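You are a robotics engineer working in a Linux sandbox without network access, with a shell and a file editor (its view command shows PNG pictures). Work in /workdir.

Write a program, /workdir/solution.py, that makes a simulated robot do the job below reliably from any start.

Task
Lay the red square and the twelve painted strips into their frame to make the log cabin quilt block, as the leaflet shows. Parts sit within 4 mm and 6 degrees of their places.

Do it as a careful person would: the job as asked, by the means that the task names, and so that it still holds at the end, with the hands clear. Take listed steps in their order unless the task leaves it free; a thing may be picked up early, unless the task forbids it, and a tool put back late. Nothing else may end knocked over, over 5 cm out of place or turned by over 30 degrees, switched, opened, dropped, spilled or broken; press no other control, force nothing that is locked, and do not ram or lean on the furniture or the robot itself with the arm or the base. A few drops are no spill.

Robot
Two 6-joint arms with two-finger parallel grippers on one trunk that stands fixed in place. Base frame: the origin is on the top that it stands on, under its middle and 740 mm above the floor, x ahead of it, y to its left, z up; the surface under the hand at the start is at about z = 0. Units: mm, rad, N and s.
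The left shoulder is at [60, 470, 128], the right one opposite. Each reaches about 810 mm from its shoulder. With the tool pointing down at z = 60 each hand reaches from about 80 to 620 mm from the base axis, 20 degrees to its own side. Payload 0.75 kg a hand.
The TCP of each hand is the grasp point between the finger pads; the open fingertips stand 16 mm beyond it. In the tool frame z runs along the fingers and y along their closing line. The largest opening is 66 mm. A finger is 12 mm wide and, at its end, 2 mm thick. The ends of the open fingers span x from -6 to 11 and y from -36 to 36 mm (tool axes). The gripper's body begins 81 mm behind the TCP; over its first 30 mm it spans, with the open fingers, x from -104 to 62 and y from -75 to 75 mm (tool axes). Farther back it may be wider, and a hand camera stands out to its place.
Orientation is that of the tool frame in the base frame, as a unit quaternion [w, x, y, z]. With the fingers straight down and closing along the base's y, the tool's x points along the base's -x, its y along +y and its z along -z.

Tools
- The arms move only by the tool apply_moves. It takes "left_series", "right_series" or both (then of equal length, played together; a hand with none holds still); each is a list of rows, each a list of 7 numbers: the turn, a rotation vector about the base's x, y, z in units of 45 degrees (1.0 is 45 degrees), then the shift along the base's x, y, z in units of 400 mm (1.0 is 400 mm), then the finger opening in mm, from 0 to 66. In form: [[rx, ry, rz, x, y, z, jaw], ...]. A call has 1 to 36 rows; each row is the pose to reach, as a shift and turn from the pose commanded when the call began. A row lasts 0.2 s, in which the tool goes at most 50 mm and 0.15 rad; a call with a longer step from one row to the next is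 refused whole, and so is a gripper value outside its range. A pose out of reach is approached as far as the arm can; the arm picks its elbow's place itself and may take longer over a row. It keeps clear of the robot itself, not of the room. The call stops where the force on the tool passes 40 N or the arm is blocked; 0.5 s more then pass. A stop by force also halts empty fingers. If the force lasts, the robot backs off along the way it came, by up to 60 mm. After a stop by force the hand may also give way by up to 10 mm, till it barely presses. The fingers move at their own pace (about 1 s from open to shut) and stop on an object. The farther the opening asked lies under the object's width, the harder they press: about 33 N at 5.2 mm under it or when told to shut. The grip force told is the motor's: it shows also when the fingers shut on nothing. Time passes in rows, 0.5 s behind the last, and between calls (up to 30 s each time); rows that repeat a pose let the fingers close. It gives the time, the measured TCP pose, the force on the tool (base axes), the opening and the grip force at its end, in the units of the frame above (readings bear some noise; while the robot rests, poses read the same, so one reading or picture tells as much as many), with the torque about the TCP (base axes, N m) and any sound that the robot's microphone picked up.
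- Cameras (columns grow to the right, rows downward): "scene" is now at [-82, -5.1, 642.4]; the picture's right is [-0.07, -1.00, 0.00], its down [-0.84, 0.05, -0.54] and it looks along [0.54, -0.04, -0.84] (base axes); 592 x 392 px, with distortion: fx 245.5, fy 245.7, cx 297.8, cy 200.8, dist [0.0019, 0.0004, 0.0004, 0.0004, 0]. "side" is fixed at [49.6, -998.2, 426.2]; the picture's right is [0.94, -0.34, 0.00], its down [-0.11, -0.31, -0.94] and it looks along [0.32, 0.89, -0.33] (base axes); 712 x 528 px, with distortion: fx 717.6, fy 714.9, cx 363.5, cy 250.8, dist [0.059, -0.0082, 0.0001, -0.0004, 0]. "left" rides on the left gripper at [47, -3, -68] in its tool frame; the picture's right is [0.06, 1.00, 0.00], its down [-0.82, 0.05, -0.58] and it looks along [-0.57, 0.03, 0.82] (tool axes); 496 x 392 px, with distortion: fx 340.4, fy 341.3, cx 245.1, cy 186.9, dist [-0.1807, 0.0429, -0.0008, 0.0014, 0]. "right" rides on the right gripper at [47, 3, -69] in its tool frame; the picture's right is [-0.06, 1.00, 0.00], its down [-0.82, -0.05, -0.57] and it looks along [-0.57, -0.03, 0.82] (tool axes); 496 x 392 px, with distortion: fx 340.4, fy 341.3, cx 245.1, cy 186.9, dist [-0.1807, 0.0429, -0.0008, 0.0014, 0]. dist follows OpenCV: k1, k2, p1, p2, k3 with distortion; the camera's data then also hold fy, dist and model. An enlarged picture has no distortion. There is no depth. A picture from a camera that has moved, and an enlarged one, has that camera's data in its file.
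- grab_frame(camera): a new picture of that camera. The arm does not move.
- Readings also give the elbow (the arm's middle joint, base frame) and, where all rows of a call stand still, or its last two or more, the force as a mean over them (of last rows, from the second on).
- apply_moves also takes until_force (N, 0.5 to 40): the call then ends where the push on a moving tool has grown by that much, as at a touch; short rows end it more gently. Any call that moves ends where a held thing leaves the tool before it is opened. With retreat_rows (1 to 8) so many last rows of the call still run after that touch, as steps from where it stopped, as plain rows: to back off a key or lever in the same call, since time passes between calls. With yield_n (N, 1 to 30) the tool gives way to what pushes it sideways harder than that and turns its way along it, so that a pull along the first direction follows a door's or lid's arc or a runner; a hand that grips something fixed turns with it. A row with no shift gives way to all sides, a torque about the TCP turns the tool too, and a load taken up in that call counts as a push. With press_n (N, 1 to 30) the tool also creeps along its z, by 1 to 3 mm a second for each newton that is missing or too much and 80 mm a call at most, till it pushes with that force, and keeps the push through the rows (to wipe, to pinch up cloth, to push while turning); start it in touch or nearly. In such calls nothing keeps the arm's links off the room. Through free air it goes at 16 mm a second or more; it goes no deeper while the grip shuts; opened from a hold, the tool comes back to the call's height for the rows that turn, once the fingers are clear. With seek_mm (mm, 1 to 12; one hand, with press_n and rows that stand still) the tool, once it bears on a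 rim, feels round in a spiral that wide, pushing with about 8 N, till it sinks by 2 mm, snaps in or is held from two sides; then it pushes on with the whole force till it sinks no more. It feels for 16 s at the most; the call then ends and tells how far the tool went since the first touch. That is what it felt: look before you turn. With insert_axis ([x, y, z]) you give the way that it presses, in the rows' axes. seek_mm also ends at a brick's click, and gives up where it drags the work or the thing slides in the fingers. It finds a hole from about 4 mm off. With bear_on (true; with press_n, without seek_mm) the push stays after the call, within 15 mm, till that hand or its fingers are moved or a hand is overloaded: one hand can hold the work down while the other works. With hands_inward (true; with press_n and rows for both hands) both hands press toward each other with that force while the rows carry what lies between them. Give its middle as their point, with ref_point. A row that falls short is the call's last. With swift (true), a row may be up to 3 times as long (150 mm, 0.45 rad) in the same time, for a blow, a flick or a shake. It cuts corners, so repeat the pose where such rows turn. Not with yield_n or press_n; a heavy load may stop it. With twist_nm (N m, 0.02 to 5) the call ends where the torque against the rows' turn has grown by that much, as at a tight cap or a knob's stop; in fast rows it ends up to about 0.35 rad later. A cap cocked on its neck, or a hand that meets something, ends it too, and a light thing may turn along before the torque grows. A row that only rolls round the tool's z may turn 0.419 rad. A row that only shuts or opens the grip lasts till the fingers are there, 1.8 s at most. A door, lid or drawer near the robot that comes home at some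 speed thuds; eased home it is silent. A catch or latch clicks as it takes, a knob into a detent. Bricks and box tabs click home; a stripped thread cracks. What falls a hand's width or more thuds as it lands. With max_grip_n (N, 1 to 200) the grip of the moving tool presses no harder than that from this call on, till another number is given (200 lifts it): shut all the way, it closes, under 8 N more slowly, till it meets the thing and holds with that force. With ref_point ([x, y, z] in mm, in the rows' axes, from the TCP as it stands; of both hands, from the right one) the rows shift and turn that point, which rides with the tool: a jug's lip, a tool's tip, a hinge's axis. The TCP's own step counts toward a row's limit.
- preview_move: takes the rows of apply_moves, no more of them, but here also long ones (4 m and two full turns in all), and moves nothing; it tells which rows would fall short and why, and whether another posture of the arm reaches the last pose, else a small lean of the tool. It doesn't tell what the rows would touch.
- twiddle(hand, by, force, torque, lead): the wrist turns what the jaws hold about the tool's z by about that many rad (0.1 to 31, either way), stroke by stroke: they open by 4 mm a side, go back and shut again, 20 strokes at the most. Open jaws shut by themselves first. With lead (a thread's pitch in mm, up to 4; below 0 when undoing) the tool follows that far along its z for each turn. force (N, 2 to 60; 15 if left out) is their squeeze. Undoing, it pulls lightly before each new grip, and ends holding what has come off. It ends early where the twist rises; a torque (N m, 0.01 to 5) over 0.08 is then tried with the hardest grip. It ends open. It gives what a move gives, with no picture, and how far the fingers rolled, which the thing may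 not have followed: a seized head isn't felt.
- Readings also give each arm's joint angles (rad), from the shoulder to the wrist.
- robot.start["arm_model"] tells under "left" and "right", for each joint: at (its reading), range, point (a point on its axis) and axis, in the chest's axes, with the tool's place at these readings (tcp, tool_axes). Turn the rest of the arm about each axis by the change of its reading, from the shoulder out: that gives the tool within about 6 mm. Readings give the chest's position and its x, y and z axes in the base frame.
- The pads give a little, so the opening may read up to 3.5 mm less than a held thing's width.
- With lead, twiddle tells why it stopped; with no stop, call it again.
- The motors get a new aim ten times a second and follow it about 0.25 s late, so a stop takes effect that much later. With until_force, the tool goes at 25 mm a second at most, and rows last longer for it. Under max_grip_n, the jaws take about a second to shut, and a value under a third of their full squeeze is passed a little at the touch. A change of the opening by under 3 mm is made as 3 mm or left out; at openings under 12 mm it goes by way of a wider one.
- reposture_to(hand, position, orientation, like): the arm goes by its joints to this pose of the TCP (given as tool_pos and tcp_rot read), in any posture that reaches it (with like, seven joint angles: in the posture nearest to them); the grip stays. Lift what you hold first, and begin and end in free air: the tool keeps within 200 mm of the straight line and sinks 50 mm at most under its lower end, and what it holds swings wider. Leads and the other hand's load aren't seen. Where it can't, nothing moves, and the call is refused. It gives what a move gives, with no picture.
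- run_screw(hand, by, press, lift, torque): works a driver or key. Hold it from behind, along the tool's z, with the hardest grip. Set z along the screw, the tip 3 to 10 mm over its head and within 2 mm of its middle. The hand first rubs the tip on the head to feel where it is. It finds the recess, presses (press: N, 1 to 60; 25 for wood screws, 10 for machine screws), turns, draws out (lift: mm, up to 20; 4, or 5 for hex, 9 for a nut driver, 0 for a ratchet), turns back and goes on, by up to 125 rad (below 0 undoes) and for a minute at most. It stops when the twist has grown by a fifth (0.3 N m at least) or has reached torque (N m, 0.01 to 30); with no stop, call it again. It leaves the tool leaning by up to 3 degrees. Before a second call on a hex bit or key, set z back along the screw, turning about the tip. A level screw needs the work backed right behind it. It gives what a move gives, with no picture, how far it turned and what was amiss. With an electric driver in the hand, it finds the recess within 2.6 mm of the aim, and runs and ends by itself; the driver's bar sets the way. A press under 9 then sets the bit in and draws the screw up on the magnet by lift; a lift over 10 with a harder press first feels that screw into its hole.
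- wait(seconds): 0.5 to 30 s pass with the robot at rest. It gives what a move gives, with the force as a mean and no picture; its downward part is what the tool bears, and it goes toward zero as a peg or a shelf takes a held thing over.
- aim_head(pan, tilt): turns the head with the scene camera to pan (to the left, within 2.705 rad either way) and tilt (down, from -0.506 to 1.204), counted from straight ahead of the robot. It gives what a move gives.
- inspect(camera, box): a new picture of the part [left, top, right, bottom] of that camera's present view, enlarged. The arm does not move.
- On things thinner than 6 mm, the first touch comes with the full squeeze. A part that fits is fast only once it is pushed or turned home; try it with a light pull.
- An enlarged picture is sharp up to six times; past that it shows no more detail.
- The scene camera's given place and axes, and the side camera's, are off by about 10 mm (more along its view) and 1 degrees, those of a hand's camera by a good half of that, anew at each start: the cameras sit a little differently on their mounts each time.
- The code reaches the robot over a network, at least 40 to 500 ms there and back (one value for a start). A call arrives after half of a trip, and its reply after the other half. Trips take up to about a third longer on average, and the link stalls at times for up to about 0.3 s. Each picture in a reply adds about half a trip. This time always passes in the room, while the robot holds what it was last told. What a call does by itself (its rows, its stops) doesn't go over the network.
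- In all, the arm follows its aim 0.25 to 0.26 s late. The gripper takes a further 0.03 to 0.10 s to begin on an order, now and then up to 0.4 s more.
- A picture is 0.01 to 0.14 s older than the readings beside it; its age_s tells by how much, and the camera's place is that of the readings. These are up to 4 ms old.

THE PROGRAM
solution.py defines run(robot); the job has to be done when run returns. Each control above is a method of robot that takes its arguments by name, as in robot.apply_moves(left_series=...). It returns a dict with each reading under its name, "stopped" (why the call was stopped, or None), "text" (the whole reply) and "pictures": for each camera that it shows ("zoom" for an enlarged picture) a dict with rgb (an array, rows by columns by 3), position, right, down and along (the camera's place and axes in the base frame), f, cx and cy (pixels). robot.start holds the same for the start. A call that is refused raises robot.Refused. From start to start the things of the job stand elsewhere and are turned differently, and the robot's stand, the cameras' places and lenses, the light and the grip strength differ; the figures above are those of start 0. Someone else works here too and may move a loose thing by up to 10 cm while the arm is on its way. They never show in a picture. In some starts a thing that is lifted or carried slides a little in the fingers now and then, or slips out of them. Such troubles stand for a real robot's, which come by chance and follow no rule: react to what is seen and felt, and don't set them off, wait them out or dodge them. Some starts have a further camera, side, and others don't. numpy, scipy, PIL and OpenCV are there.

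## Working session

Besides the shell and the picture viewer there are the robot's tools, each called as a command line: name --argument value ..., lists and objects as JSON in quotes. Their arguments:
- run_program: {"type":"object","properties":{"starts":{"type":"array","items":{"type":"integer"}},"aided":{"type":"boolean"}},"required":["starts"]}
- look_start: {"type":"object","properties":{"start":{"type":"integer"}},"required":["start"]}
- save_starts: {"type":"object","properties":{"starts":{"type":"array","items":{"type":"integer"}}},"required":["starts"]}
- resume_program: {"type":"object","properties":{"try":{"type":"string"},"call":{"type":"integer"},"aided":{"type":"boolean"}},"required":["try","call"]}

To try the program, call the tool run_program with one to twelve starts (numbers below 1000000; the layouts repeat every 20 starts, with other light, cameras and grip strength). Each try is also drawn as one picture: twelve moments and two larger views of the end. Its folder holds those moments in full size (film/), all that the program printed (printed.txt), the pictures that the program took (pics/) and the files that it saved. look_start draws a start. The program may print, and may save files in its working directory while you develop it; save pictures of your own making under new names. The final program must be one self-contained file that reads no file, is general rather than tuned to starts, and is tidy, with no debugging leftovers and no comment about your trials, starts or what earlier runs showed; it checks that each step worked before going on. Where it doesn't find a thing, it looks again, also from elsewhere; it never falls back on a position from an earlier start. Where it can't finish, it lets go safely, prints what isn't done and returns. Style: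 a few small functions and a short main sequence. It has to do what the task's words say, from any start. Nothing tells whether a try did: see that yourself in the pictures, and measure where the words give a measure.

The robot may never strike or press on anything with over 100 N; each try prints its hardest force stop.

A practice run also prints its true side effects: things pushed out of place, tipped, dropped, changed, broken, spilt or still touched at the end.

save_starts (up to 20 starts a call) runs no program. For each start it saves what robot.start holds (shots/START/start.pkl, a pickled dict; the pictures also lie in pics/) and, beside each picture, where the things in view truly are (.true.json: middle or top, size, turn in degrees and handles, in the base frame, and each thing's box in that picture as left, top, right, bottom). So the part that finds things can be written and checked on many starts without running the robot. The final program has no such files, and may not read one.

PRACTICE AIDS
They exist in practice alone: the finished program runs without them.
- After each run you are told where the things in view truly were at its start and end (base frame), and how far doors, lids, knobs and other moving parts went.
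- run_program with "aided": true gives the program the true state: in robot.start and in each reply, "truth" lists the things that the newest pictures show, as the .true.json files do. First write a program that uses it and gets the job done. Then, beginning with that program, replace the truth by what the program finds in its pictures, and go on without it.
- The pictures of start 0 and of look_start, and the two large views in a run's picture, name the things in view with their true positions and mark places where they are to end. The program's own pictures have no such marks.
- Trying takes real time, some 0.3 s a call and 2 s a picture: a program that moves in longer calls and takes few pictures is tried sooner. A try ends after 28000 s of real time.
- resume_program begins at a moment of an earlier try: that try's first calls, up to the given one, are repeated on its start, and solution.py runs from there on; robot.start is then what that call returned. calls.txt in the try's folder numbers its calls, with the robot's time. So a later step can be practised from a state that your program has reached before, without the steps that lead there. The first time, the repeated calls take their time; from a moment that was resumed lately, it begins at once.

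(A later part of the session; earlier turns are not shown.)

View /workdir/pics/a.png

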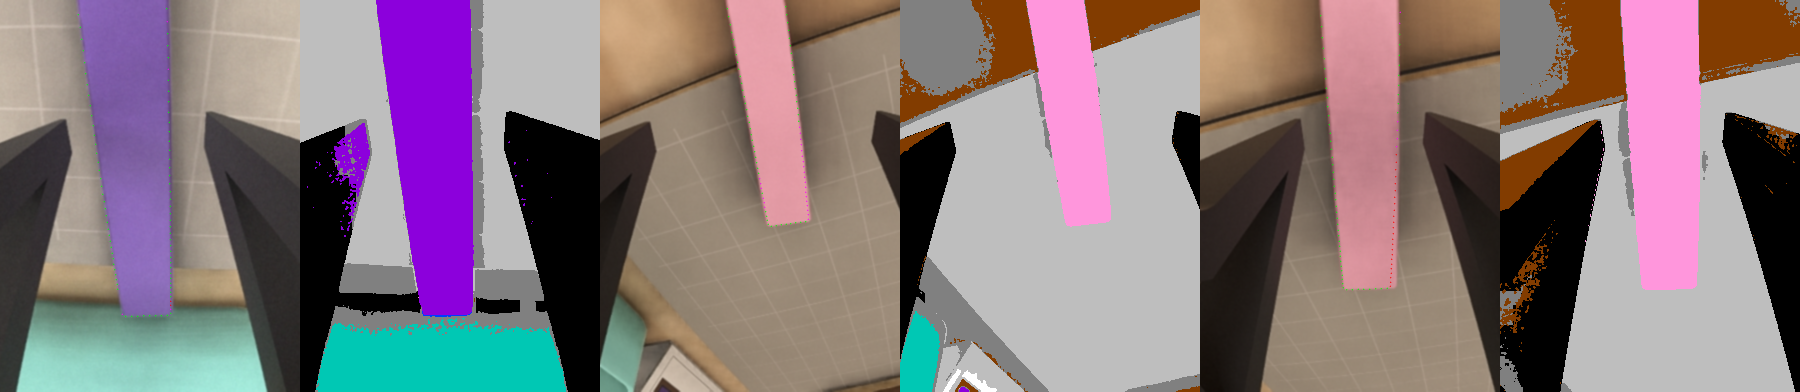

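```bash
cd /workdir; wc -l src/main.py; sed -n 1,380p src/main.py
```

```text
1048 src/main.py
"""Lays the red square and the twelve strips into their frame as a log cabin block.

The scene camera finds the parts. The hand cameras measure them closely and calibrate the arms on the way.
Each strip is held by its upper edge, lowered beside its place, slid up to the block and let go.
Poses are 4 x 4 matrices in the base frame; units are mm and rad.
"""
from itertools import combinations, permutations, product

import cv2
import numpy as np
from scipy.linalg import block_diag
from scipy.spatial import ConvexHull

DEG = np.pi / 180
WIDE, THICK = 22, 15                    # cross-section of a strip
TABLE, BOARD, FLOOR = 0, 13, 24         # heights of the table, the board and the frame's floor
RIM = 8                                 # the frame's wall above its floor
DEPTH = 7                               # how far the fingertips reach down a part's sides
CRUISE = 75                             # height of the fingertips on the way

RED, CREAM, TEAL, YELLOW, BLUE, PINK, PURPLE, BROWN, BLACK, GREY = range(1, 11)
HSV_RANGES = {                          # in a picture balanced so that the board is grey 150
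    GREY: ((0, 360), (0, .14), (88, 198)),
    BLACK: ((0, 360), (0, .3), (0, 88)),
    BROWN: ((352, 392), (.17, .75), (25, 165)),
    CREAM: ((0, 360), (0, .14), (198, 999)),
    RED: ((338, 364), (.48, 1), (45, 999)),
    PINK: ((288, 338), (.12, .7), (60, 999)),
    PURPLE: ((238, 288), (.17, 1), (35, 999)),
    BLUE: ((204, 238), (.32, 1), (45, 999)),
    TEAL: ((165, 204), (.32, 1), (40, 999)),
    YELLOW: ((44, 70), (.4, 1), (70, 999))}


class Setback(Exception):
    """A step did not work; the scene has to be looked at anew."""


# ---------------------------------------------------------------- geometry

def pose(shift=(0, 0, 0), turn=(0, 0, 0)):
    T = np.eye(4)
    T[:3, :3] = cv2.Rodrigues(np.array(turn, float))[0]
    T[:3, 3] = shift
    return T


def spin(angle):
    return pose(turn=(0, 0, angle))


def inv(T):
    return np.linalg.inv(T)


def apply(T, X):
    return X @ T[:3, :3].T + T[:3, 3]


def moved(T, step):
    """T shifted by step[:3] and turned about its own origin by step[3:], in base axes."""
    out = pose(T[:3, 3] + step[:3], step[3:])
    out[:3, :3] = out[:3, :3] @ T[:3, :3]
    return out


def between(A, B):
    """The step that moves pose A to pose B."""
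    return np.concatenate([B[:3, 3] - A[:3, 3], cv2.Rodrigues(B[:3, :3] @ A[:3, :3].T)[0].ravel()])


def at_height(T, z):
    return pose((0, 0, z - T[2, 3])) @ T


def heading(T):
    return np.arctan2(T[1, 0], T[0, 0])


def unit(v):
    return v / np.linalg.norm(v, axis=-1, keepdims=True)


def slack(across, turn, up=0, tilt=0):
    """How far a pose may be off, in mm and degrees."""
    return np.array([across, across, up, tilt * DEG, tilt * DEG, turn * DEG])


class Solid:
    """A convex body with points along its longer edges."""

    def __init__(self, corners, spacing=3, shortest=3):
        self.corners = corners = np.array(corners, float)
        self.planes = np.unique(ConvexHull(corners).equations.round(5) + 0, axis=0)
        touches = abs(corners @ self.planes[:, :3].T + self.planes[:, 3]) < .02
        rows = []
        for f, g in combinations(range(len(self.planes)), 2):
            ends = corners[touches[:, f] & touches[:, g]]
            if len(ends) == 2 and (length := np.linalg.norm(ends[1] - ends[0])) > shortest:
                along = (ends[1] - ends[0]) / length
                rows += [[*(ends[0] + s * along), *along, f, g]
                         for s in np.linspace(1.5, length - 1.5, int(length / spacing) + 1)]
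        rows = np.array(rows)
        self.points, self.along, self.faces = rows[:, :3], rows[:, 3:6], rows[:, 6:].astype(int)

    def entry(self, eye, X):
        """Where the rays from the eye (0) through the points X (1) enter the body."""
        start = self.planes[:, :3] @ eye + self.planes[:, 3]
        slope = (X - eye) @ self.planes[:, :3].T
        t = -start / np.where(abs(slope) < 1e-9, 1e-9, slope)
        enter, leave = np.where(slope < 0, t, 0).max(1), np.where(slope >= 0, t, np.inf).min(1)
        return np.where(enter < leave, enter, np.inf)


class Thing:
    """A painted thing with its pose T (None while unknown) and the share of its edges that a picture bore out."""

    def __init__(self, name, colour, solids, T=None):
        self.name, self.colour, self.solids, self.T = name, colour, solids, T
        self.slack, self.match, self.seen = slack(0, 0), 0, 0

    def corners(self, T=None):
        return apply(self.T if T is None else T, np.concatenate([s.corners for s in self.solids]))

    def contains(self, X):
        """Whether any of these points lies inside."""
        X = apply(inv(self.T), X)
        return any((X @ s.planes[:, :3].T < -s.planes[:, 3]).all(1).any() for s in self.solids)


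class Piece(Thing):
    """A part of the block; place is its pose in the frame, with x along it and y away from the middle."""

    def __init__(self, name, colour, size, place):
        self.size, self.place, self.laid = np.array([*size, THICK]), place, False
        half = self.size / 2 - .3
        super().__init__(name, colour, [Solid(list(product(*zip(-half, half))))])

    def bulk(self, T, margin):
        """Points all through the piece at pose T, grown by the margin."""
        return apply(T, np.array(list(product(*(np.linspace(-h, h, int(h / 5) + 2) for h in self.size / 2 + margin)))))

    def flat(self):
        return abs(self.T[2, :3]).argmax() == 2

    def stance(self):
        """Axes on the piece with z up and y between the faces to hold it by, and its size along them."""
        up = abs(self.T[2, :3]).argmax()
        y, z = np.eye(3)[1 if up == 2 else 2], np.eye(3)[up] * np.sign(self.T[2, up])
        axes = np.transpose([np.cross(y, z), y, z])
        return block_diag(axes, 1), self.size @ abs(axes)

    def turns(self):
        """The turns about the upright after which it looks the same."""
        axes, size = self.stance()
        return [axes @ spin(k * np.pi / 2) @ axes.T for k in ((0, 1, 2, 3) if size[0] == size[1] else (0, 2))]


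def make_pieces():
    """The leaflet's order: the square, then round it by the right, far, left and near side."""
    pieces = [Piece('red square', RED, (2 * WIDE, 2 * WIDE), pose((0, 0, THICK / 2)))]
    low, high = np.full(2, -WIDE), np.full(2, WIDE)
    paints = dict(cream=CREAM, teal=TEAL, yellow=YELLOW, blue=BLUE, pink=PINK, purple=PURPLE)
    for k, (paint, kind) in enumerate(product(paints, ('short', 'long'))):
        out = np.array([(0, -1), (1, 0), (0, 1), (-1, 0)][k % 4])
        middle = (low + high + out * (high - low + WIDE)) / 2
        place = pose((*middle, THICK / 2), (0, 0, np.arctan2(-out[0], out[1])))
        pieces.append(Piece(f'{kind} {paint} strip', paints[paint], ((high - low) @ abs(out[::-1]), WIDE), place))
        low, high = low + WIDE * np.minimum(out, 0), high + WIDE * np.maximum(out, 0)
    return pieces


def make_frame():
    """Four mitred bars with a chamfer on the inside; the origin is the middle of the floor."""
    profile = (88.5, 0), (88.5, RIM - 2), (90.5, RIM), (104.5, RIM), (104.5, 0)
    bar = np.array([(r, side * r, z) for r, z in profile for side in (1, -1)])
    return Thing('frame', BROWN, [Solid(apply(spin(k * np.pi / 2), bar), 4, 100) for k in range(4)])


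def make_fingers(opening):
    """The outline of the fingers' ends; the origin lies between their tips."""
    wedge = [(x, y, 0) for x in (-4.5, 4.5) for y in (0, 5)] + [(x, y, -18) for x in (-11.1, 8.2) for y in (1.9, 12.7)]
    wedge = np.add(wedge, (0, opening / 2, 0))
    return Thing('fingers', BLACK, [Solid(wedge * (1, side, 1), .7, 6) for side in (1, -1)], np.eye(4))


# ---------------------------------------------------------------- pictures

class View:
    """A picture with its camera's pose T and a colour label for each pixel."""

    def __init__(self, picture, grey=None, frame=None):
        self.f = np.array([picture['f'], picture.get('fy', picture['f'])])
        self.centre = np.array([picture['cx'], picture['cy']])
        self.dist = picture.get('dist', np.zeros(5))
        axes = np.transpose([picture['right'], picture['down'], picture['along']])
        self.T = pose(picture['position'], cv2.Rodrigues(axes)[0])
        self.raw = cv2.GaussianBlur(picture['rgb'].astype(np.float32), (0, 0), .7)
        self.size = np.array(self.raw.shape[1::-1])
        self.grey = self.board_colour(frame) if grey is None else grey
        rgb = self.raw * (150 / self.grey).astype(np.float32)
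        self.rgb = np.where(self.raw > 248, rgb.max(2, keepdims=True), rgb)
        self.label = self.classify()

    def board_colour(self, frame):
        """The commonest tint on the board, away from the frame if that is known."""
        X = np.array(list(product(range(205, 550, 5), range(-420, 320, 5), [BOARD])))
        uv = self.project(X[abs(apply(inv(frame.T), X)).max(1) > 130] if frame else X)
        u, v = uv[self.inside(uv)].astype(int).T
        rgb = self.raw[v, u]
        rgb = rgb[rgb.sum(1) > .6 * np.percentile(rgb.sum(1), 70)]
        tint = rgb / rgb.sum(1, keepdims=True)
        for _ in range(3):
            away = np.linalg.norm(tint - np.median(tint, 0), axis=1)
            rgb, tint = (a[away < np.percentile(away, 75)] for a in (rgb, tint))
        return np.median(rgb, 0)

    def classify(self):
        hue, sat, val = cv2.split(cv2.cvtColor(self.rgb, cv2.COLOR_RGB2HSV))
        label = np.zeros(hue.shape, np.uint8)
        for colour, (h, s, v) in HSV_RANGES.items():
            label[((hue - h[0]) % 360 <= h[1] - h[0]) & (s[0] <= sat) & (sat <= s[1]) & (v[0] <= val) & (val <= v[1])] = colour
        black = (label == BLACK).astype(np.uint8)
        robot = cv2.dilate(cv2.morphologyEx(black, cv2.MORPH_OPEN, np.ones((13, 13))), np.ones((17, 17)))
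        return np.where(black > robot, 0, label)

    def project(self, X):
        X = (X - self.T[:3, 3]) @ self.T[:3, :3]
        x, y = np.clip(X[..., :2] / np.maximum(X[..., 2:], 1), -1.6, 1.6).T
        k1, k2, p1, p2, _ = self.dist
        r = x * x + y * y
        gain = 1 + k1 * r + k2 * r * r
        bent = x * gain + 2 * p1 * x * y + p2 * (r + 2 * x * x), y * gain + p1 * (r + 2 * y * y) + 2 * p2 * x * y
        return np.array(bent).T * self.f + self.centre

    def inside(self, uv, margin=1):
        return ((uv >= margin) & (uv <= self.size - 1 - margin)).all(-1)

    def labels(self, uv):
        u, v = np.moveaxis(np.clip(uv.round().astype(int), 0, self.size - 1), -1, 0)
        return self.label[v, u]

    def colours(self, uv):
        return cv2.remap(self.rgb, uv.astype(np.float32), None, cv2.INTER_LINEAR, borderMode=cv2.BORDER_REPLICATE)

    def shows(self, thing):
        return any(self.inside(self.project(apply(thing.T, s.points)), 4).any() for s in thing.solids)

    def cover(self, thing):
        """The pixels within the thing's outline."""
        uv = self.project(apply(thing.T, np.concatenate([s.points for s in thing.solids])))
        return cv2.fillConvexPoly(np.zeros_like(self.label), cv2.convexHull(uv.round().astype(np.int32)), 1) > 0


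def first_hit(things, eye, X):
    """For each ray from the eye through X: which thing it meets first (-1 for none), and where."""
    nearest, who = np.full(len(X), np.inf), np.full(len(X), -1)
    for i, thing in enumerate(things):
        back = inv(thing.T)
        for solid in thing.solids:
            t = solid.entry(apply(back, eye), apply(back, X))
            who[t < nearest] = i
            nearest = np.minimum(nearest, t)
    return who, nearest


def outline(view, thing):
    """Points round a thing's top and on its silhouette: place, direction, way outward, whether on the top.

    Sides that look very narrow do not count, nor do cream ones, which look like the board.
    """
    rows = []
    for solid in thing.solids:
        X, along = apply(thing.T, solid.points), solid.along @ thing.T[:3, :3].T
        normals = solid.planes[solid.faces, :3] @ thing.T[:3, :3].T
        sight = unit(X - view.T[:3, 3])
        facing = (normals * sight[:, None]).sum(2) < 0
        top = facing & (normals[..., 2] > .72) & (thing.colour < BROWN)
        own = np.where(top.any(1), top.argmax(1), facing.argmax(1))
        face, other = normals[np.arange(len(X)), own], normals[np.arange(len(X)), 1 - own]
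        pixels = THICK * abs((face * sight).sum(1)) * view.f[0] / np.linalg.norm(X - view.T[:3, 3], axis=1)
        clear = (facing.sum(1) == 1) & (thing.colour != CREAM) & ((pixels > 5) | (thing.colour >= BROWN))
        keep = (top.any(1) | clear) & view.inside(view.project(X), 4)
        leaving = other - face * (other * face).sum(1, keepdims=True)
        out = unit(np.cross(along, sight))
        out *= np.sign((out * leaving).sum(1, keepdims=True))
        rows.append(np.c_[X, along, out, top.any(1)][keep])
    return np.concatenate(rows)


def expected_edges(view, things, others, fine):
    """The outline points that nothing hides: owner, outline row, and whether the same paint goes on beyond."""
    eye, everything = view.T[:3, 3], things + others
    parts = [outline(view, thing) for thing in things]
    owner, rows = np.repeat(range(len(parts)), [len(p) for p in parts]), np.concatenate(parts)
    paint = np.array([thing.colour for thing in everything] + [0])
    X = rows[:, :3]
    pixel = rows[:, 6:9] * np.linalg.norm(X - eye, axis=1, keepdims=True) / view.f[0]
    who, where = (a.reshape(3, -1) for a in first_hit(everything, eye, np.r_[X + 2 * pixel, X - 2 * pixel, X + .01 * pixel]))
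    crease = (paint[who[0]] == paint[owner]) & ((paint[owner] != CREAM) | (who[0] != owner))
    keep = (who[1] == owner) & (where[2] > .995) & (~crease | ((rows[:, 9] > 0) & fine))
    return owner[keep], rows[keep], crease[keep]


def step_along(view, line, tangent, colour, crease, s):
    """Where, at the places s on each line, the paint ends, and how clearly."""
    rgb = sum(view.colours(line + k * tangent[:, None]) for k in (-1.5, 0, 1.5)) / 3
    label, count = view.labels(line), len(s) - 16
    pale = rgb.sum(2) * np.isin(label, (CREAM, GREY)) * (colour == CREAM)
    label = np.where(pale > 0, np.where(pale > .88 * pale.max(1, keepdims=True), CREAM, GREY), label)

    def at(a, k):
        return a[:, 8 + k:8 + k + count]

    before, here, after = (np.linalg.norm(at(rgb, k + 2) - at(rgb, k - 2), axis=2) for k in (-1, 0, 1))
    ok = (here >= before) & (here > after) & (here > 10) & (at(label, -4) == colour) & view.inside(at(line, 0), 3)
    ok &= crease | (at(label, 4) != colour) | (at(label, 8) != colour)
    ok &= (colour == BLACK) | ((at(label, 4) != BLACK) & (at(label, 6) != BLACK))
    score = ok * np.minimum(here, 60) * np.exp(-(s[8:-8] / s[-9]) ** 2)
    i, best = np.arange(len(line)), score.argmax(1)
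    before, here, after, found = before[i, best], here[i, best], after[i, best], score[i, best] > 0
    offset = s[8 + best] + .25 * (after - before) / np.maximum(2 * here - after - before, 1e-6)
    return found * offset, found * np.minimum(here / 30, 1)


def find_edges(view, things, others, reach):
    """Seeks each expected edge point within reach (px): owner, place, px per mm across the edge, offset, weight."""
    owner, rows, crease = expected_edges(view, things, others, reach <= 4)
    X = rows[:, :3]
    if not len(X):
        return owner, X, X, X[:, 0], X[:, 0]
    uv, colour = view.project(X), np.array([thing.colour for thing in things])[owner]
    slope = np.stack([view.project(X + .1 * axis) - uv for axis in np.eye(3)], 2) / .1
    tangent = unit(np.einsum('nij,nj->ni', slope, rows[:, 3:6]))
    normal = tangent[:, ::-1] * (1, -1)
    normal *= np.sign(np.einsum('ni,nij,nj->n', normal, slope, rows[:, 6:9]))[:, None]
    s = np.arange(-reach - 4, reach + 4.1, .5)
    offset, weight = step_along(view, uv[:, None] + s[:, None] * normal[:, None], tangent, colour[:, None], crease[:, None], s)
    hidden = (view.labels(uv - 3 * normal) == BLACK) | (view.labels(uv + 3 * normal) == BLACK)
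    keep = (weight > 0) | ~hidden | (colour == BLACK)
    return [a[keep] for a in (owner, X, np.einsum('ni,nij->nj', normal, slope), offset, weight)]


def fit(view, things, reaches, others=(), camera=np.zeros((6, 6))):
    """Moves the things (within their slack) and the camera (within that covariance) onto the picture's edges.

    The others only hide edges. Returns the camera's remaining covariance.
    """
    root = block_diag(*[np.diag(t.slack + 1e-7) for t in things], np.linalg.cholesky(camera + 1e-14 * np.eye(6)))
    movers = things + [view]
    priors = [m.T for m in movers]
    for reach in reaches:
        owner, X, slope, offset, weight = find_edges(view, things, list(others), reach)
        origins = np.array([m.T[:3, 3] for m in movers])
        J = np.zeros((len(X), len(movers), 6))
        J[np.arange(len(X)), owner] = np.c_[slope, np.cross(X - origins[owner], slope)]
        J[:, -1] = -np.c_[slope, np.cross(X - origins[-1], slope)]
        J = J.reshape(len(X), len(root)) @ root
        away = np.linalg.solve(root, np.concatenate([between(T, m.T) for T, m in zip(priors, movers)]))
        step = np.zeros(len(root))
        for scale in (reach, reach / 2, reach / 4, reach / 4):
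            trust = weight / (1 + ((offset - J @ step) / scale) ** 2) / 4
            H = J.T * trust @ J + np.eye(len(root))
            step = np.linalg.solve(H, J.T @ (trust * offset) - away)
        for mover, part in zip(movers, (root @ step).reshape(-1, 6)):
            mover.T = moved(mover.T, part)
    good = (weight > 0) & (abs(offset - J @ step) < .8 + .35 * np.linalg.norm(slope, axis=1))
    for i, thing in enumerate(things):
        thing.seen = good[owner == i].sum()
        thing.match = thing.seen / max(1, (owner == i).sum())
    return (root @ np.linalg.solve(H, root.T))[-6:, -6:]


def swing(view, things, span=54):
    """Turns a poorly known camera until the things roughly cover their colours in the picture."""
    solids = [(t, s, s.corners.mean(0)) for t in things for s in t.solids]
    X = np.concatenate([apply(t.T, middle + .8 * (s.points[::5] - middle)) for t, s, middle in solids])
    colour = np.concatenate([np.full(len(s.points[::5]), t.colour) for t, s, _ in solids])
    near = view.inside(view.project(X), -span)
    uv, colour = view.project(X[near]) - view.centre, colour[near]
```

```bash
cd /workdir; sed -n 380,720p src/main.py
```

```text
    uv, colour = view.project(X[near]) - view.centre, colour[near]
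    shifts = np.array(list(product(range(-span, span + 1, 3), repeat=2)))
    best = (-np.inf,)
    for roll, zoom in product(np.arange(-8, 9, 2) * DEG, (.92, 1, 1.08)):
        spun = zoom * uv @ spin(roll)[:2, :2].T + view.centre + shifts[:, None]
        seen = view.labels(spun)
        score = (view.inside(spun) * np.where(seen == colour, 1, np.where(seen == BLACK, 0, -.5))).sum(1)
        best = max(best, (score.max(), roll, zoom, *shifts[score.argmax()]))
    _, roll, zoom, du, dv = best
    depth = np.median(np.linalg.norm(X[near] - view.T[:3, 3], axis=1))
    view.T = view.T @ pose((0, 0, depth * (1 - 1 / zoom)), (dv / view.f[0], -du / view.f[0], -roll))


def search(views, thing, others):
    """Lays the thing's shape on its colour as seen from above; yields the likeliest flat poses."""
    level = FLOOR + 5 if thing.colour == BROWN else BOARD + (THICK if thing.colour == CREAM else THICK / 2)
    grid = np.moveaxis(np.mgrid[40:590:2, -660:560:2, level:level + 1][..., 0], 0, -1)
    paint = np.zeros(grid.shape[:2], np.float32)
    for view in views:
        uv = view.project(grid)
        hits = view.inside(uv) & (view.labels(uv) == thing.colour)
        hits[hits] = first_hit([t for t in others if t.colour == thing.colour], view.T[:3, 3], grid[hits])[0] < 0
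        paint[hits] = 1
    paint, scores = cv2.GaussianBlur(paint, (0, 0), 2), []
    angles = np.arange(0, 90 if thing.colour in (RED, BROWN) else 180, 4) * DEG - np.pi / 4
    for angle in angles:
        shape = np.zeros((171, 171), np.float32)
        for solid in thing.solids:
            corners = apply(spin(angle), solid.corners)[:, 1::-1] / 2 + 85
            cv2.fillConvexPoly(shape, cv2.convexHull(corners.round().astype(np.int32)), 1)
        halo = cv2.dilate(shape, np.ones((15, 15))) - cv2.dilate(shape, np.ones((9, 9)))
        scores.append(cv2.filter2D(paint, -1, shape / shape.sum() - halo / halo.sum(), borderType=cv2.BORDER_CONSTANT))
    best, turn = np.max(scores, 0), np.argmax(scores, 0)
    for _ in range(3):
        _, score, _, (j, i) = cv2.minMaxLoc(best)
        if score > .25:
            yield pose(grid[i, j], (0, 0, angles[turn[i, j]]))
        cv2.circle(best, (j, i), 20, 0, -1)


def ground_of(view, piece):
    """Whether a piece outside the frame seems to rest on the board or on the table."""
    axes, size = piece.stance()
    ring = apply(piece.T @ axes, (size / 2 + (15, 15, 0)) * list(product((-1, -.5, 0, .5, 1), (-1, 1), [-1])))
    low = ring[ring[:, 2] < ring[:, 2].min() + 6]
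    return BOARD if (view.labels(view.project(low)) == GREY).mean() > .15 else TABLE


def settled(view, piece, ground, others):
    """The piece's pose slid along the line of sight until it rests on the ground or on other things."""
    ray, lowest = piece.T[:3, 3] - view.T[:3, 3], piece.corners()[:, 2].min() - .3
    levels = sorted({ground, ground + THICK, FLOOR + RIM, FLOOR + THICK})
    poses = [moved(piece.T, np.r_[ray * (z - lowest) / ray[2], 0, 0, 0]) for z in levels]
    return next((T for T in poses if not any(t.contains(piece.bulk(T, -3.5)) for t in others)), poses[0])


def pin_down(view, piece, others, reach):
    """Finds how a piece lies near its supposed pose: flat, on edge or tilted. The frame is first of the others.

    Returns how sure that is; 0 if it is not there.
    """
    flat = pose(piece.T[:3, 3], (0, 0, heading(piece.T)))
    guesses = [(flat, 0, .18), (piece.T, 8, .02), (flat @ pose(turn=(np.pi / 2, 0, 0)), 0, .05)]
    tilts = (25, 0), (-25, 0), (0, 20), (0, -20), (60, 0), (-60, 0), (0, 90)
    guesses += [(flat @ pose(turn=(roll * DEG, pitch * DEG, 0)), 8, 0) for roll, pitch in tilts]
    grounds = [FLOOR] if abs(apply(inv(others[0].T), flat[:3, 3])[:2]).max() < 95 else [BOARD, TABLE]
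    best = 0, 0, piece.T, piece.slack
    for guess, free, bonus in guesses:
        for piece.T, ground in product([guess], grounds):
            piece.T, piece.slack = settled(view, piece, ground, others), slack(8, 8, free, free)
            fit(view, [piece], (reach, reach / 2, 4, 2.5, 2.5), others)
            piece.T, piece.slack = settled(view, piece, ground, others), slack(3, 3, 0, free / 4)
            fit(view, [piece], (2.5,), others)
            score = piece.match + bonus - .06 * (ground not in (FLOOR, ground_of(view, piece)))
            if piece.match > .6 and piece.seen > 15 and score > best[0]:
                best = score, piece.match, piece.T, piece.slack
        if best[0] > 1:
            break
    score, piece.match, piece.T, piece.slack = best
    return score


# ---------------------------------------------------------------- arms

class Arm:
    """An arm that is moved by its true fingertip pose: it makes up for joint friction and calibrates itself."""

    JOINTS = [0, 1, 3, 4, 5, 6]
    FINEST = np.array([1.6, 2.2, 3, 1.5, 1.5, 4]) / 1000        # the least step worth asking of a joint

    def __init__(self, robot, hand):
        self.robot, self.hand, self.side = robot, hand, 1 if hand == 'left' else -1
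        model, chest = robot.start['arm_model'][hand], np.array(robot.start['chest position'])
        self.zero, axes, self.limits, points = (np.array(model[k])[self.JOINTS] for k in ('at', 'axis', 'range', 'point'))
        self.axes, self.points = unit(axes), points + chest
        self.tool = pose(model['tcp'] + chest, cv2.Rodrigues(np.transpose(model['tool_axes']))[0])
        self.read(robot.start)
        self.bias, self.way, self.aim, self.aim_known = np.zeros(6), np.zeros(6), self.q - self.lag(self.q, 0), False
        self.jaw, self.held, self.hold, self.parked = 66, None, None, False
        self.offsets, self.base, self.tip, self.fix = np.zeros(6), np.eye(4), pose((3.5, 0, 17)), np.zeros(6)
        self.doubt = np.diag(np.r_[np.full(6, .04), slack(10, 1, 3, .3), slack(2, .5, 2, .5)] ** 2)
        self.mount = self.grey = None

    def meet_camera(self, frame):
        """Measures the camera's colour cast on the board, and from the fingers' outline where it sits."""
        view = View(self.robot.grab_frame(camera=self.hand)['pictures'][self.hand], frame=frame)
        view.T = inv(self.where()) @ view.T
        fit(view, [make_fingers(self.width)], (45, 25, 12, 6, 3, 2.5), camera=np.diag(slack(8, .3, 8, .3) ** 2))
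        self.mount, self.grey = view.T, view.grey

    def forward(self, q):
        """The tool's pose at these joint angles, and its Jacobian."""
        T, axes, points = np.eye(4), [], []
        for axis, point, angle in zip(self.axes, self.points, q - self.zero):
            axes.append(T[:3, :3] @ axis)
            points.append(apply(T, point))
            turn = pose(turn=axis * angle)
            turn[:3, 3] = point - apply(turn, point)
            T = T @ turn
        T = T @ self.tool
        return T, np.c_[np.cross(axes, T[:3, 3] - points), axes].T

    def inverse(self, goal, q):
        for _ in range(15):
            T, J = self.forward(q)
            step = np.linalg.solve(J, between(T, goal))
            q = q + step / max(1, abs(step).max() / .4)
            q[2] = max(q[2], .1)
            if abs(step).max() < 1e-4:
                break
        return q

    def where(self):
        """The true pose of the fingertips."""
        return moved(self.base @ self.forward(self.q + self.offsets)[0] @ self.tip, self.fix)

    def joints_for(self, T):
        """The joint readings that put the fingertips at T."""
        goal = inv(self.base) @ moved(T, -self.fix) @ inv(self.tip)
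        x, y, _ = goal[:3, 3] - self.points[0]
        waist = -self.side * np.arctan2(y, x)
        roll = waist + self.side * np.arctan2(-T[0, 1], T[1, 1])
        q = self.inverse(goal, np.array([waist, .3, 1.2, 0, 1.5, roll])) - self.offsets
        q[5] = (q[5] + np.pi) % (2 * np.pi) - np.pi
        return q

    def strain(self, T):
        """How awkward it is to work at T and above it; infinite out of reach or too near the things behind the board."""
        body = apply(T, np.array(list(product((-108, 60), (-75, 75), (-98, -128)))))
        if (body[:, 0] > 585 + .7 * body[:, 2]).any() or body[:, 2].min() < 20:
            return np.inf
        if np.linalg.norm(apply(T, np.array([0, 0, -217])) - self.points[1]) > 610:
            return np.inf
        low, high = self.joints_for(T), self.joints_for(at_height(T, CRUISE))
        if low[2] < .4 or high[2] < .25 or low[4] < .4 or (abs(low - self.limits.mean(1)) > np.ptp(self.limits, axis=1) / 2 - .15).any():
            return np.inf
        return 8 * max(0, .7 - low[2]) + .1 * abs(low[5])

    def lag(self, q, way):
        """How far weight and friction keep the joints from their aims when they arrive at q, turning this way."""
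        sag = .042 * np.linalg.norm((self.forward(q)[0][:3, 3] - self.points[1])[:2])
        return (np.array([0, sag, 8.5, 0, 1, 0]) - way * np.array([6.2, 4.5 + .4 * sag, 7, 2.5, 2.2, 5])) / 1000

    def read(self, reply):
        w, *xyz = reply[self.hand + '_tcp_rot']
        T = pose(reply[self.hand + '_tool_pos'], unit(np.array(xyz)) * 2 * np.arctan2(np.linalg.norm(xyz), w))
        self.q = self.inverse(T, np.array(reply[self.hand + '_joint angles'])[self.JOINTS])
        self.width, self.borne = reply[self.hand + '_width'], reply[self.hand + '_wrist_force'][2]

    def play(self, aims):
        """Sends joint aims as rows; a stop is a setback."""
        poses = [self.forward(self.aim)[0]]
        for aim in aims:
            step = between(poses[-1], self.forward(aim)[0])
            count = int(max(np.linalg.norm(step[:3]) / 48, np.linalg.norm(step[3:]) / .144)) + 1
            poses += [moved(poses[-1], step * k / count) for k in range(1, count + 1)]
        for first in range(0, len(poses) - 1, 36):
            steps = [between(poses[first], T) for T in poses[first + 1:first + 37]]
            rows = [np.r_[step[3:] / (45 * DEG), step[:3] / 400, self.jaw].tolist() for step in steps]
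            reply = self.robot.apply_moves(**{self.hand + '_series': rows})
            self.read(reply)
            if reply['stopped']:
                self.aim, self.aim_known = self.q - self.lag(self.q, 0), False
                raise Setback(f'the {self.hand} arm stopped: {reply["stopped"]}')
        self.aim = aims[-1]

    def line_to(self, goal):
        """Joint angles along a straight line with a soft start and end."""
        (T, J), end = self.forward(self.q), self.forward(goal)[0][:3, 3]
        start, change = T[:3, 3], goal - self.q
        length, turn = np.linalg.norm(end - start), max(np.linalg.norm(J[3:] @ change), .7 * abs(change).max())
        count, path = int(max(length / 27, turn / .08, np.sqrt(length / 2))) + 2, [self.q]
        for share in (1 - np.cos(np.linspace(0, np.pi, count + 1)[1:])) / 2:
            q = self.q + share * change
            T = self.forward(q)[0]
            T[:3, 3] = start + share * (end - start)
            path.append(self.inverse(T, q))

    def step_to(self, goal):
        """One move, with each joint's aim led by its lag; the wrist makes up for joints that stay."""
        J = self.forward(goal)[1] * np.array([1, 1, 1, 120, 120, 120])[:, None]
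        rest = np.where(abs(goal - self.q) < self.FINEST, goal - self.q, 0)
        goal = goal - rest
        goal[3:5] += np.linalg.lstsq(J[:, 3:5], J @ rest, rcond=None)[0]
        path = self.line_to(goal)
        apart = abs(goal - path) > self.FINEST
        active, last = apart.any(0), len(path) - 1 - apart[::-1].argmax(0)
        way = np.where(active, np.sign(goal - path[last, range(6)]), self.way)
        self.bias, self.way = self.bias * np.where((way == self.way) & (abs(goal - path[0]) < .03), 1, .3), way
        aims = np.where(active, [q - self.lag(q, way) - self.bias for q in path[1:]], self.aim)
        self.play([*aims, aims[-1]])
        self.bias = np.clip(self.bias + active * .6 * (self.q - goal), -.012, .012)

    def move(self, T, within=None, tries=5):
        """Goes to T; with a tolerance, corrects until the fingertips are that near. Returns what is left of the way."""
        goal, self.parked = self.joints_for(T), False
        if goal[2] <= .1:
            raise Setback(f'the {self.hand} arm does not reach that far')
        for _ in range(tries if within else 1):
            self.step_to(goal)
            error = between(self.where(), T)
            if within and (np.linalg.norm(error * (1, 1, .7, 40, 40, 60)) < within or self.borne > 10):
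                break
        return error[:3]

    def set_jaw(self, opening):
        self.jaw = opening
        self.play([self.aim] * 2)

    def rise(self):
        if self.where()[2, 3] < CRUISE - 10:
            self.move(at_height(self.where(), CRUISE))

    def park(self):
        """Goes out of the way, where a move to a given pose also tells what the motors aim at."""
        if self.parked:
            return
        spot = pose((280, 470 * self.side, 220), (0, np.pi, 0))
        self.rise()
        self.move(spot)
        if not self.aim_known:
            self.read(self.robot.reposture_to(hand=self.hand, position=spot[:3, 3].tolist(), orientation=[0, 0, 1, 0],
                                              like=np.insert(self.q, 2, 0).tolist()))
            self.aim, self.aim_known, self.bias = self.inverse(spot, self.q), True, np.zeros(6)
        self.parked = True

    def view(self):
        view = View(self.robot.grab_frame(camera=self.hand)['pictures'][self.hand], self.grey)
        view.T = self.where() @ self.mount
        return view

    def sensitivity(self):
        """How the camera's pose changes with the joint offsets, the base and the tip."""
        def shifted(point):
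            return np.block([[np.eye(3), np.cross(point - camera, np.eye(3)).T], [np.zeros((3, 3)), np.eye(3)]])

        tip, (tool, J) = self.where(), self.forward(self.q + self.offsets)
        camera = (tip @ self.mount)[:3, 3]
        return np.c_[shifted(tool[:3, 3]) @ J, shifted(np.zeros(3)), shifted(tip[:3, 3]) @ np.kron(np.eye(2), tip[:3, :3])]

    def sight(self, view, things):
        """Fits the picture to the things and learns from it where the arm truly is (a Kalman update)."""
        self.fix, G = np.zeros(6), self.sensitivity()
        prior = G @ self.doubt @ G.T + np.diag(slack(.6, .25, .6, .25) ** 2)
        view.T = expected = self.where() @ self.mount
        if np.trace(prior[:3, :3]) > 15 ** 2:
            swing(view, things)
        things = [thing for thing in things if view.shows(thing)]
        if not things:
            return False
        before = [thing.T for thing in things]
        left = fit(view, things, (18, 10, 6, 4, 2.5, 2.5), camera=prior)
        for thing, T in zip(things, before):
            if thing.match < .5:
                thing.T = T
        if sum(thing.seen for thing in things if thing.match > .6) < 40:
            view.T = expected
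            return False
        gain = self.doubt @ G.T @ np.linalg.inv(prior)
        change = gain @ between(expected, view.T)
        self.doubt = self.doubt - gain @ (prior - left) @ gain.T
        self.offsets = self.offsets + change[:6]
        self.base, self.tip = pose(change[6:9], change[9:12]) @ self.base, self.tip @ pose(change[12:15], change[15:])
        self.fix = between(self.where(), view.T @ inv(self.mount))
        return True


# ---------------------------------------------------------------- the job

def grips(piece):
    """Ways to take a piece, the best first: their cost and the fingertips' pose on it before and after they shut."""
    axes, size = piece.stance()
    options = []
    for lean, roll, share in product((0, 10, -10, 20, -20, 30, -30), (0, 12, -12, 24, -24), (0, .15, -.15, .3, -.3)):
        height = size[2] / 2 - DEPTH + 2 * abs(np.sin(lean * DEG)) - abs(roll) / 16
        spot, tool = axes @ pose((share * size[0], 0, height)), pose(turn=(0, np.pi + lean * DEG, 0))
        cost = (lean / 13) ** 2 + (share / .18) ** 2 + abs(roll) / 1.5
        options.append((cost, spot @ pose(turn=(roll * DEG, 0, 0)) @ tool, spot @ tool))
    return sorted(options, key=lambda option: option[0])


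def squared(hold):
    """A piece's pose in the hand once the fingers have squared and centred it."""
    axis = hold[:3, abs(hold[1, :3]).argmax()]
    return moved(hold, np.r_[0, -hold[1, 3], 0, np.cross(axis * np.sign(axis[1]), (0, 1, 0))])


def best_view(views, T):
    return min(views, key=lambda view: np.linalg.norm(view.project(T[:3, 3]) / view.size - .5))


class Scene:
    """Where the frame and the pieces are, as the scene camera tells."""

    def __init__(self, robot):
        self.robot, self.frame, self.pieces = robot, make_frame(), make_pieces()
        self.overview = self.fix = None

    def things(self, but=None):
        return [t for t in [self.frame] + self.pieces if t.T is not None and t is not but]

    def zoom(self, middle, half):
        """An enlarged picture of a part of the table."""
        if self.overview is None:
            self.robot.aim_head(pan=-.12, tilt=.95)
            self.overview = View(self.robot.grab_frame(camera='scene')['pictures']['scene'])
        uv = self.overview.project(np.add((*middle, BOARD), list(product((-half, half), (-half, half), [0]))))
        box = np.r_[np.maximum(uv.min(0), 0), np.minimum(uv.max(0), self.overview.size)].astype(int).tolist()
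        view = View(self.robot.inspect(camera='scene', box=box)['pictures']['zoom'], self.overview.grey)
        if self.fix is not None:
            view.T = self.fix @ view.T
        return view

    def find_frame(self, views):
        """Finds the frame; the first time, its known size also sets the scene camera right."""
        frame, first = self.frame, self.fix is None
        T = next(search(views, frame, []), None)
        if T is None:
            raise Setback('the frame is not in sight')
        view, frame.T, frame.slack = best_view(views, T), at_height(T, FLOOR), slack(30, 5)
```

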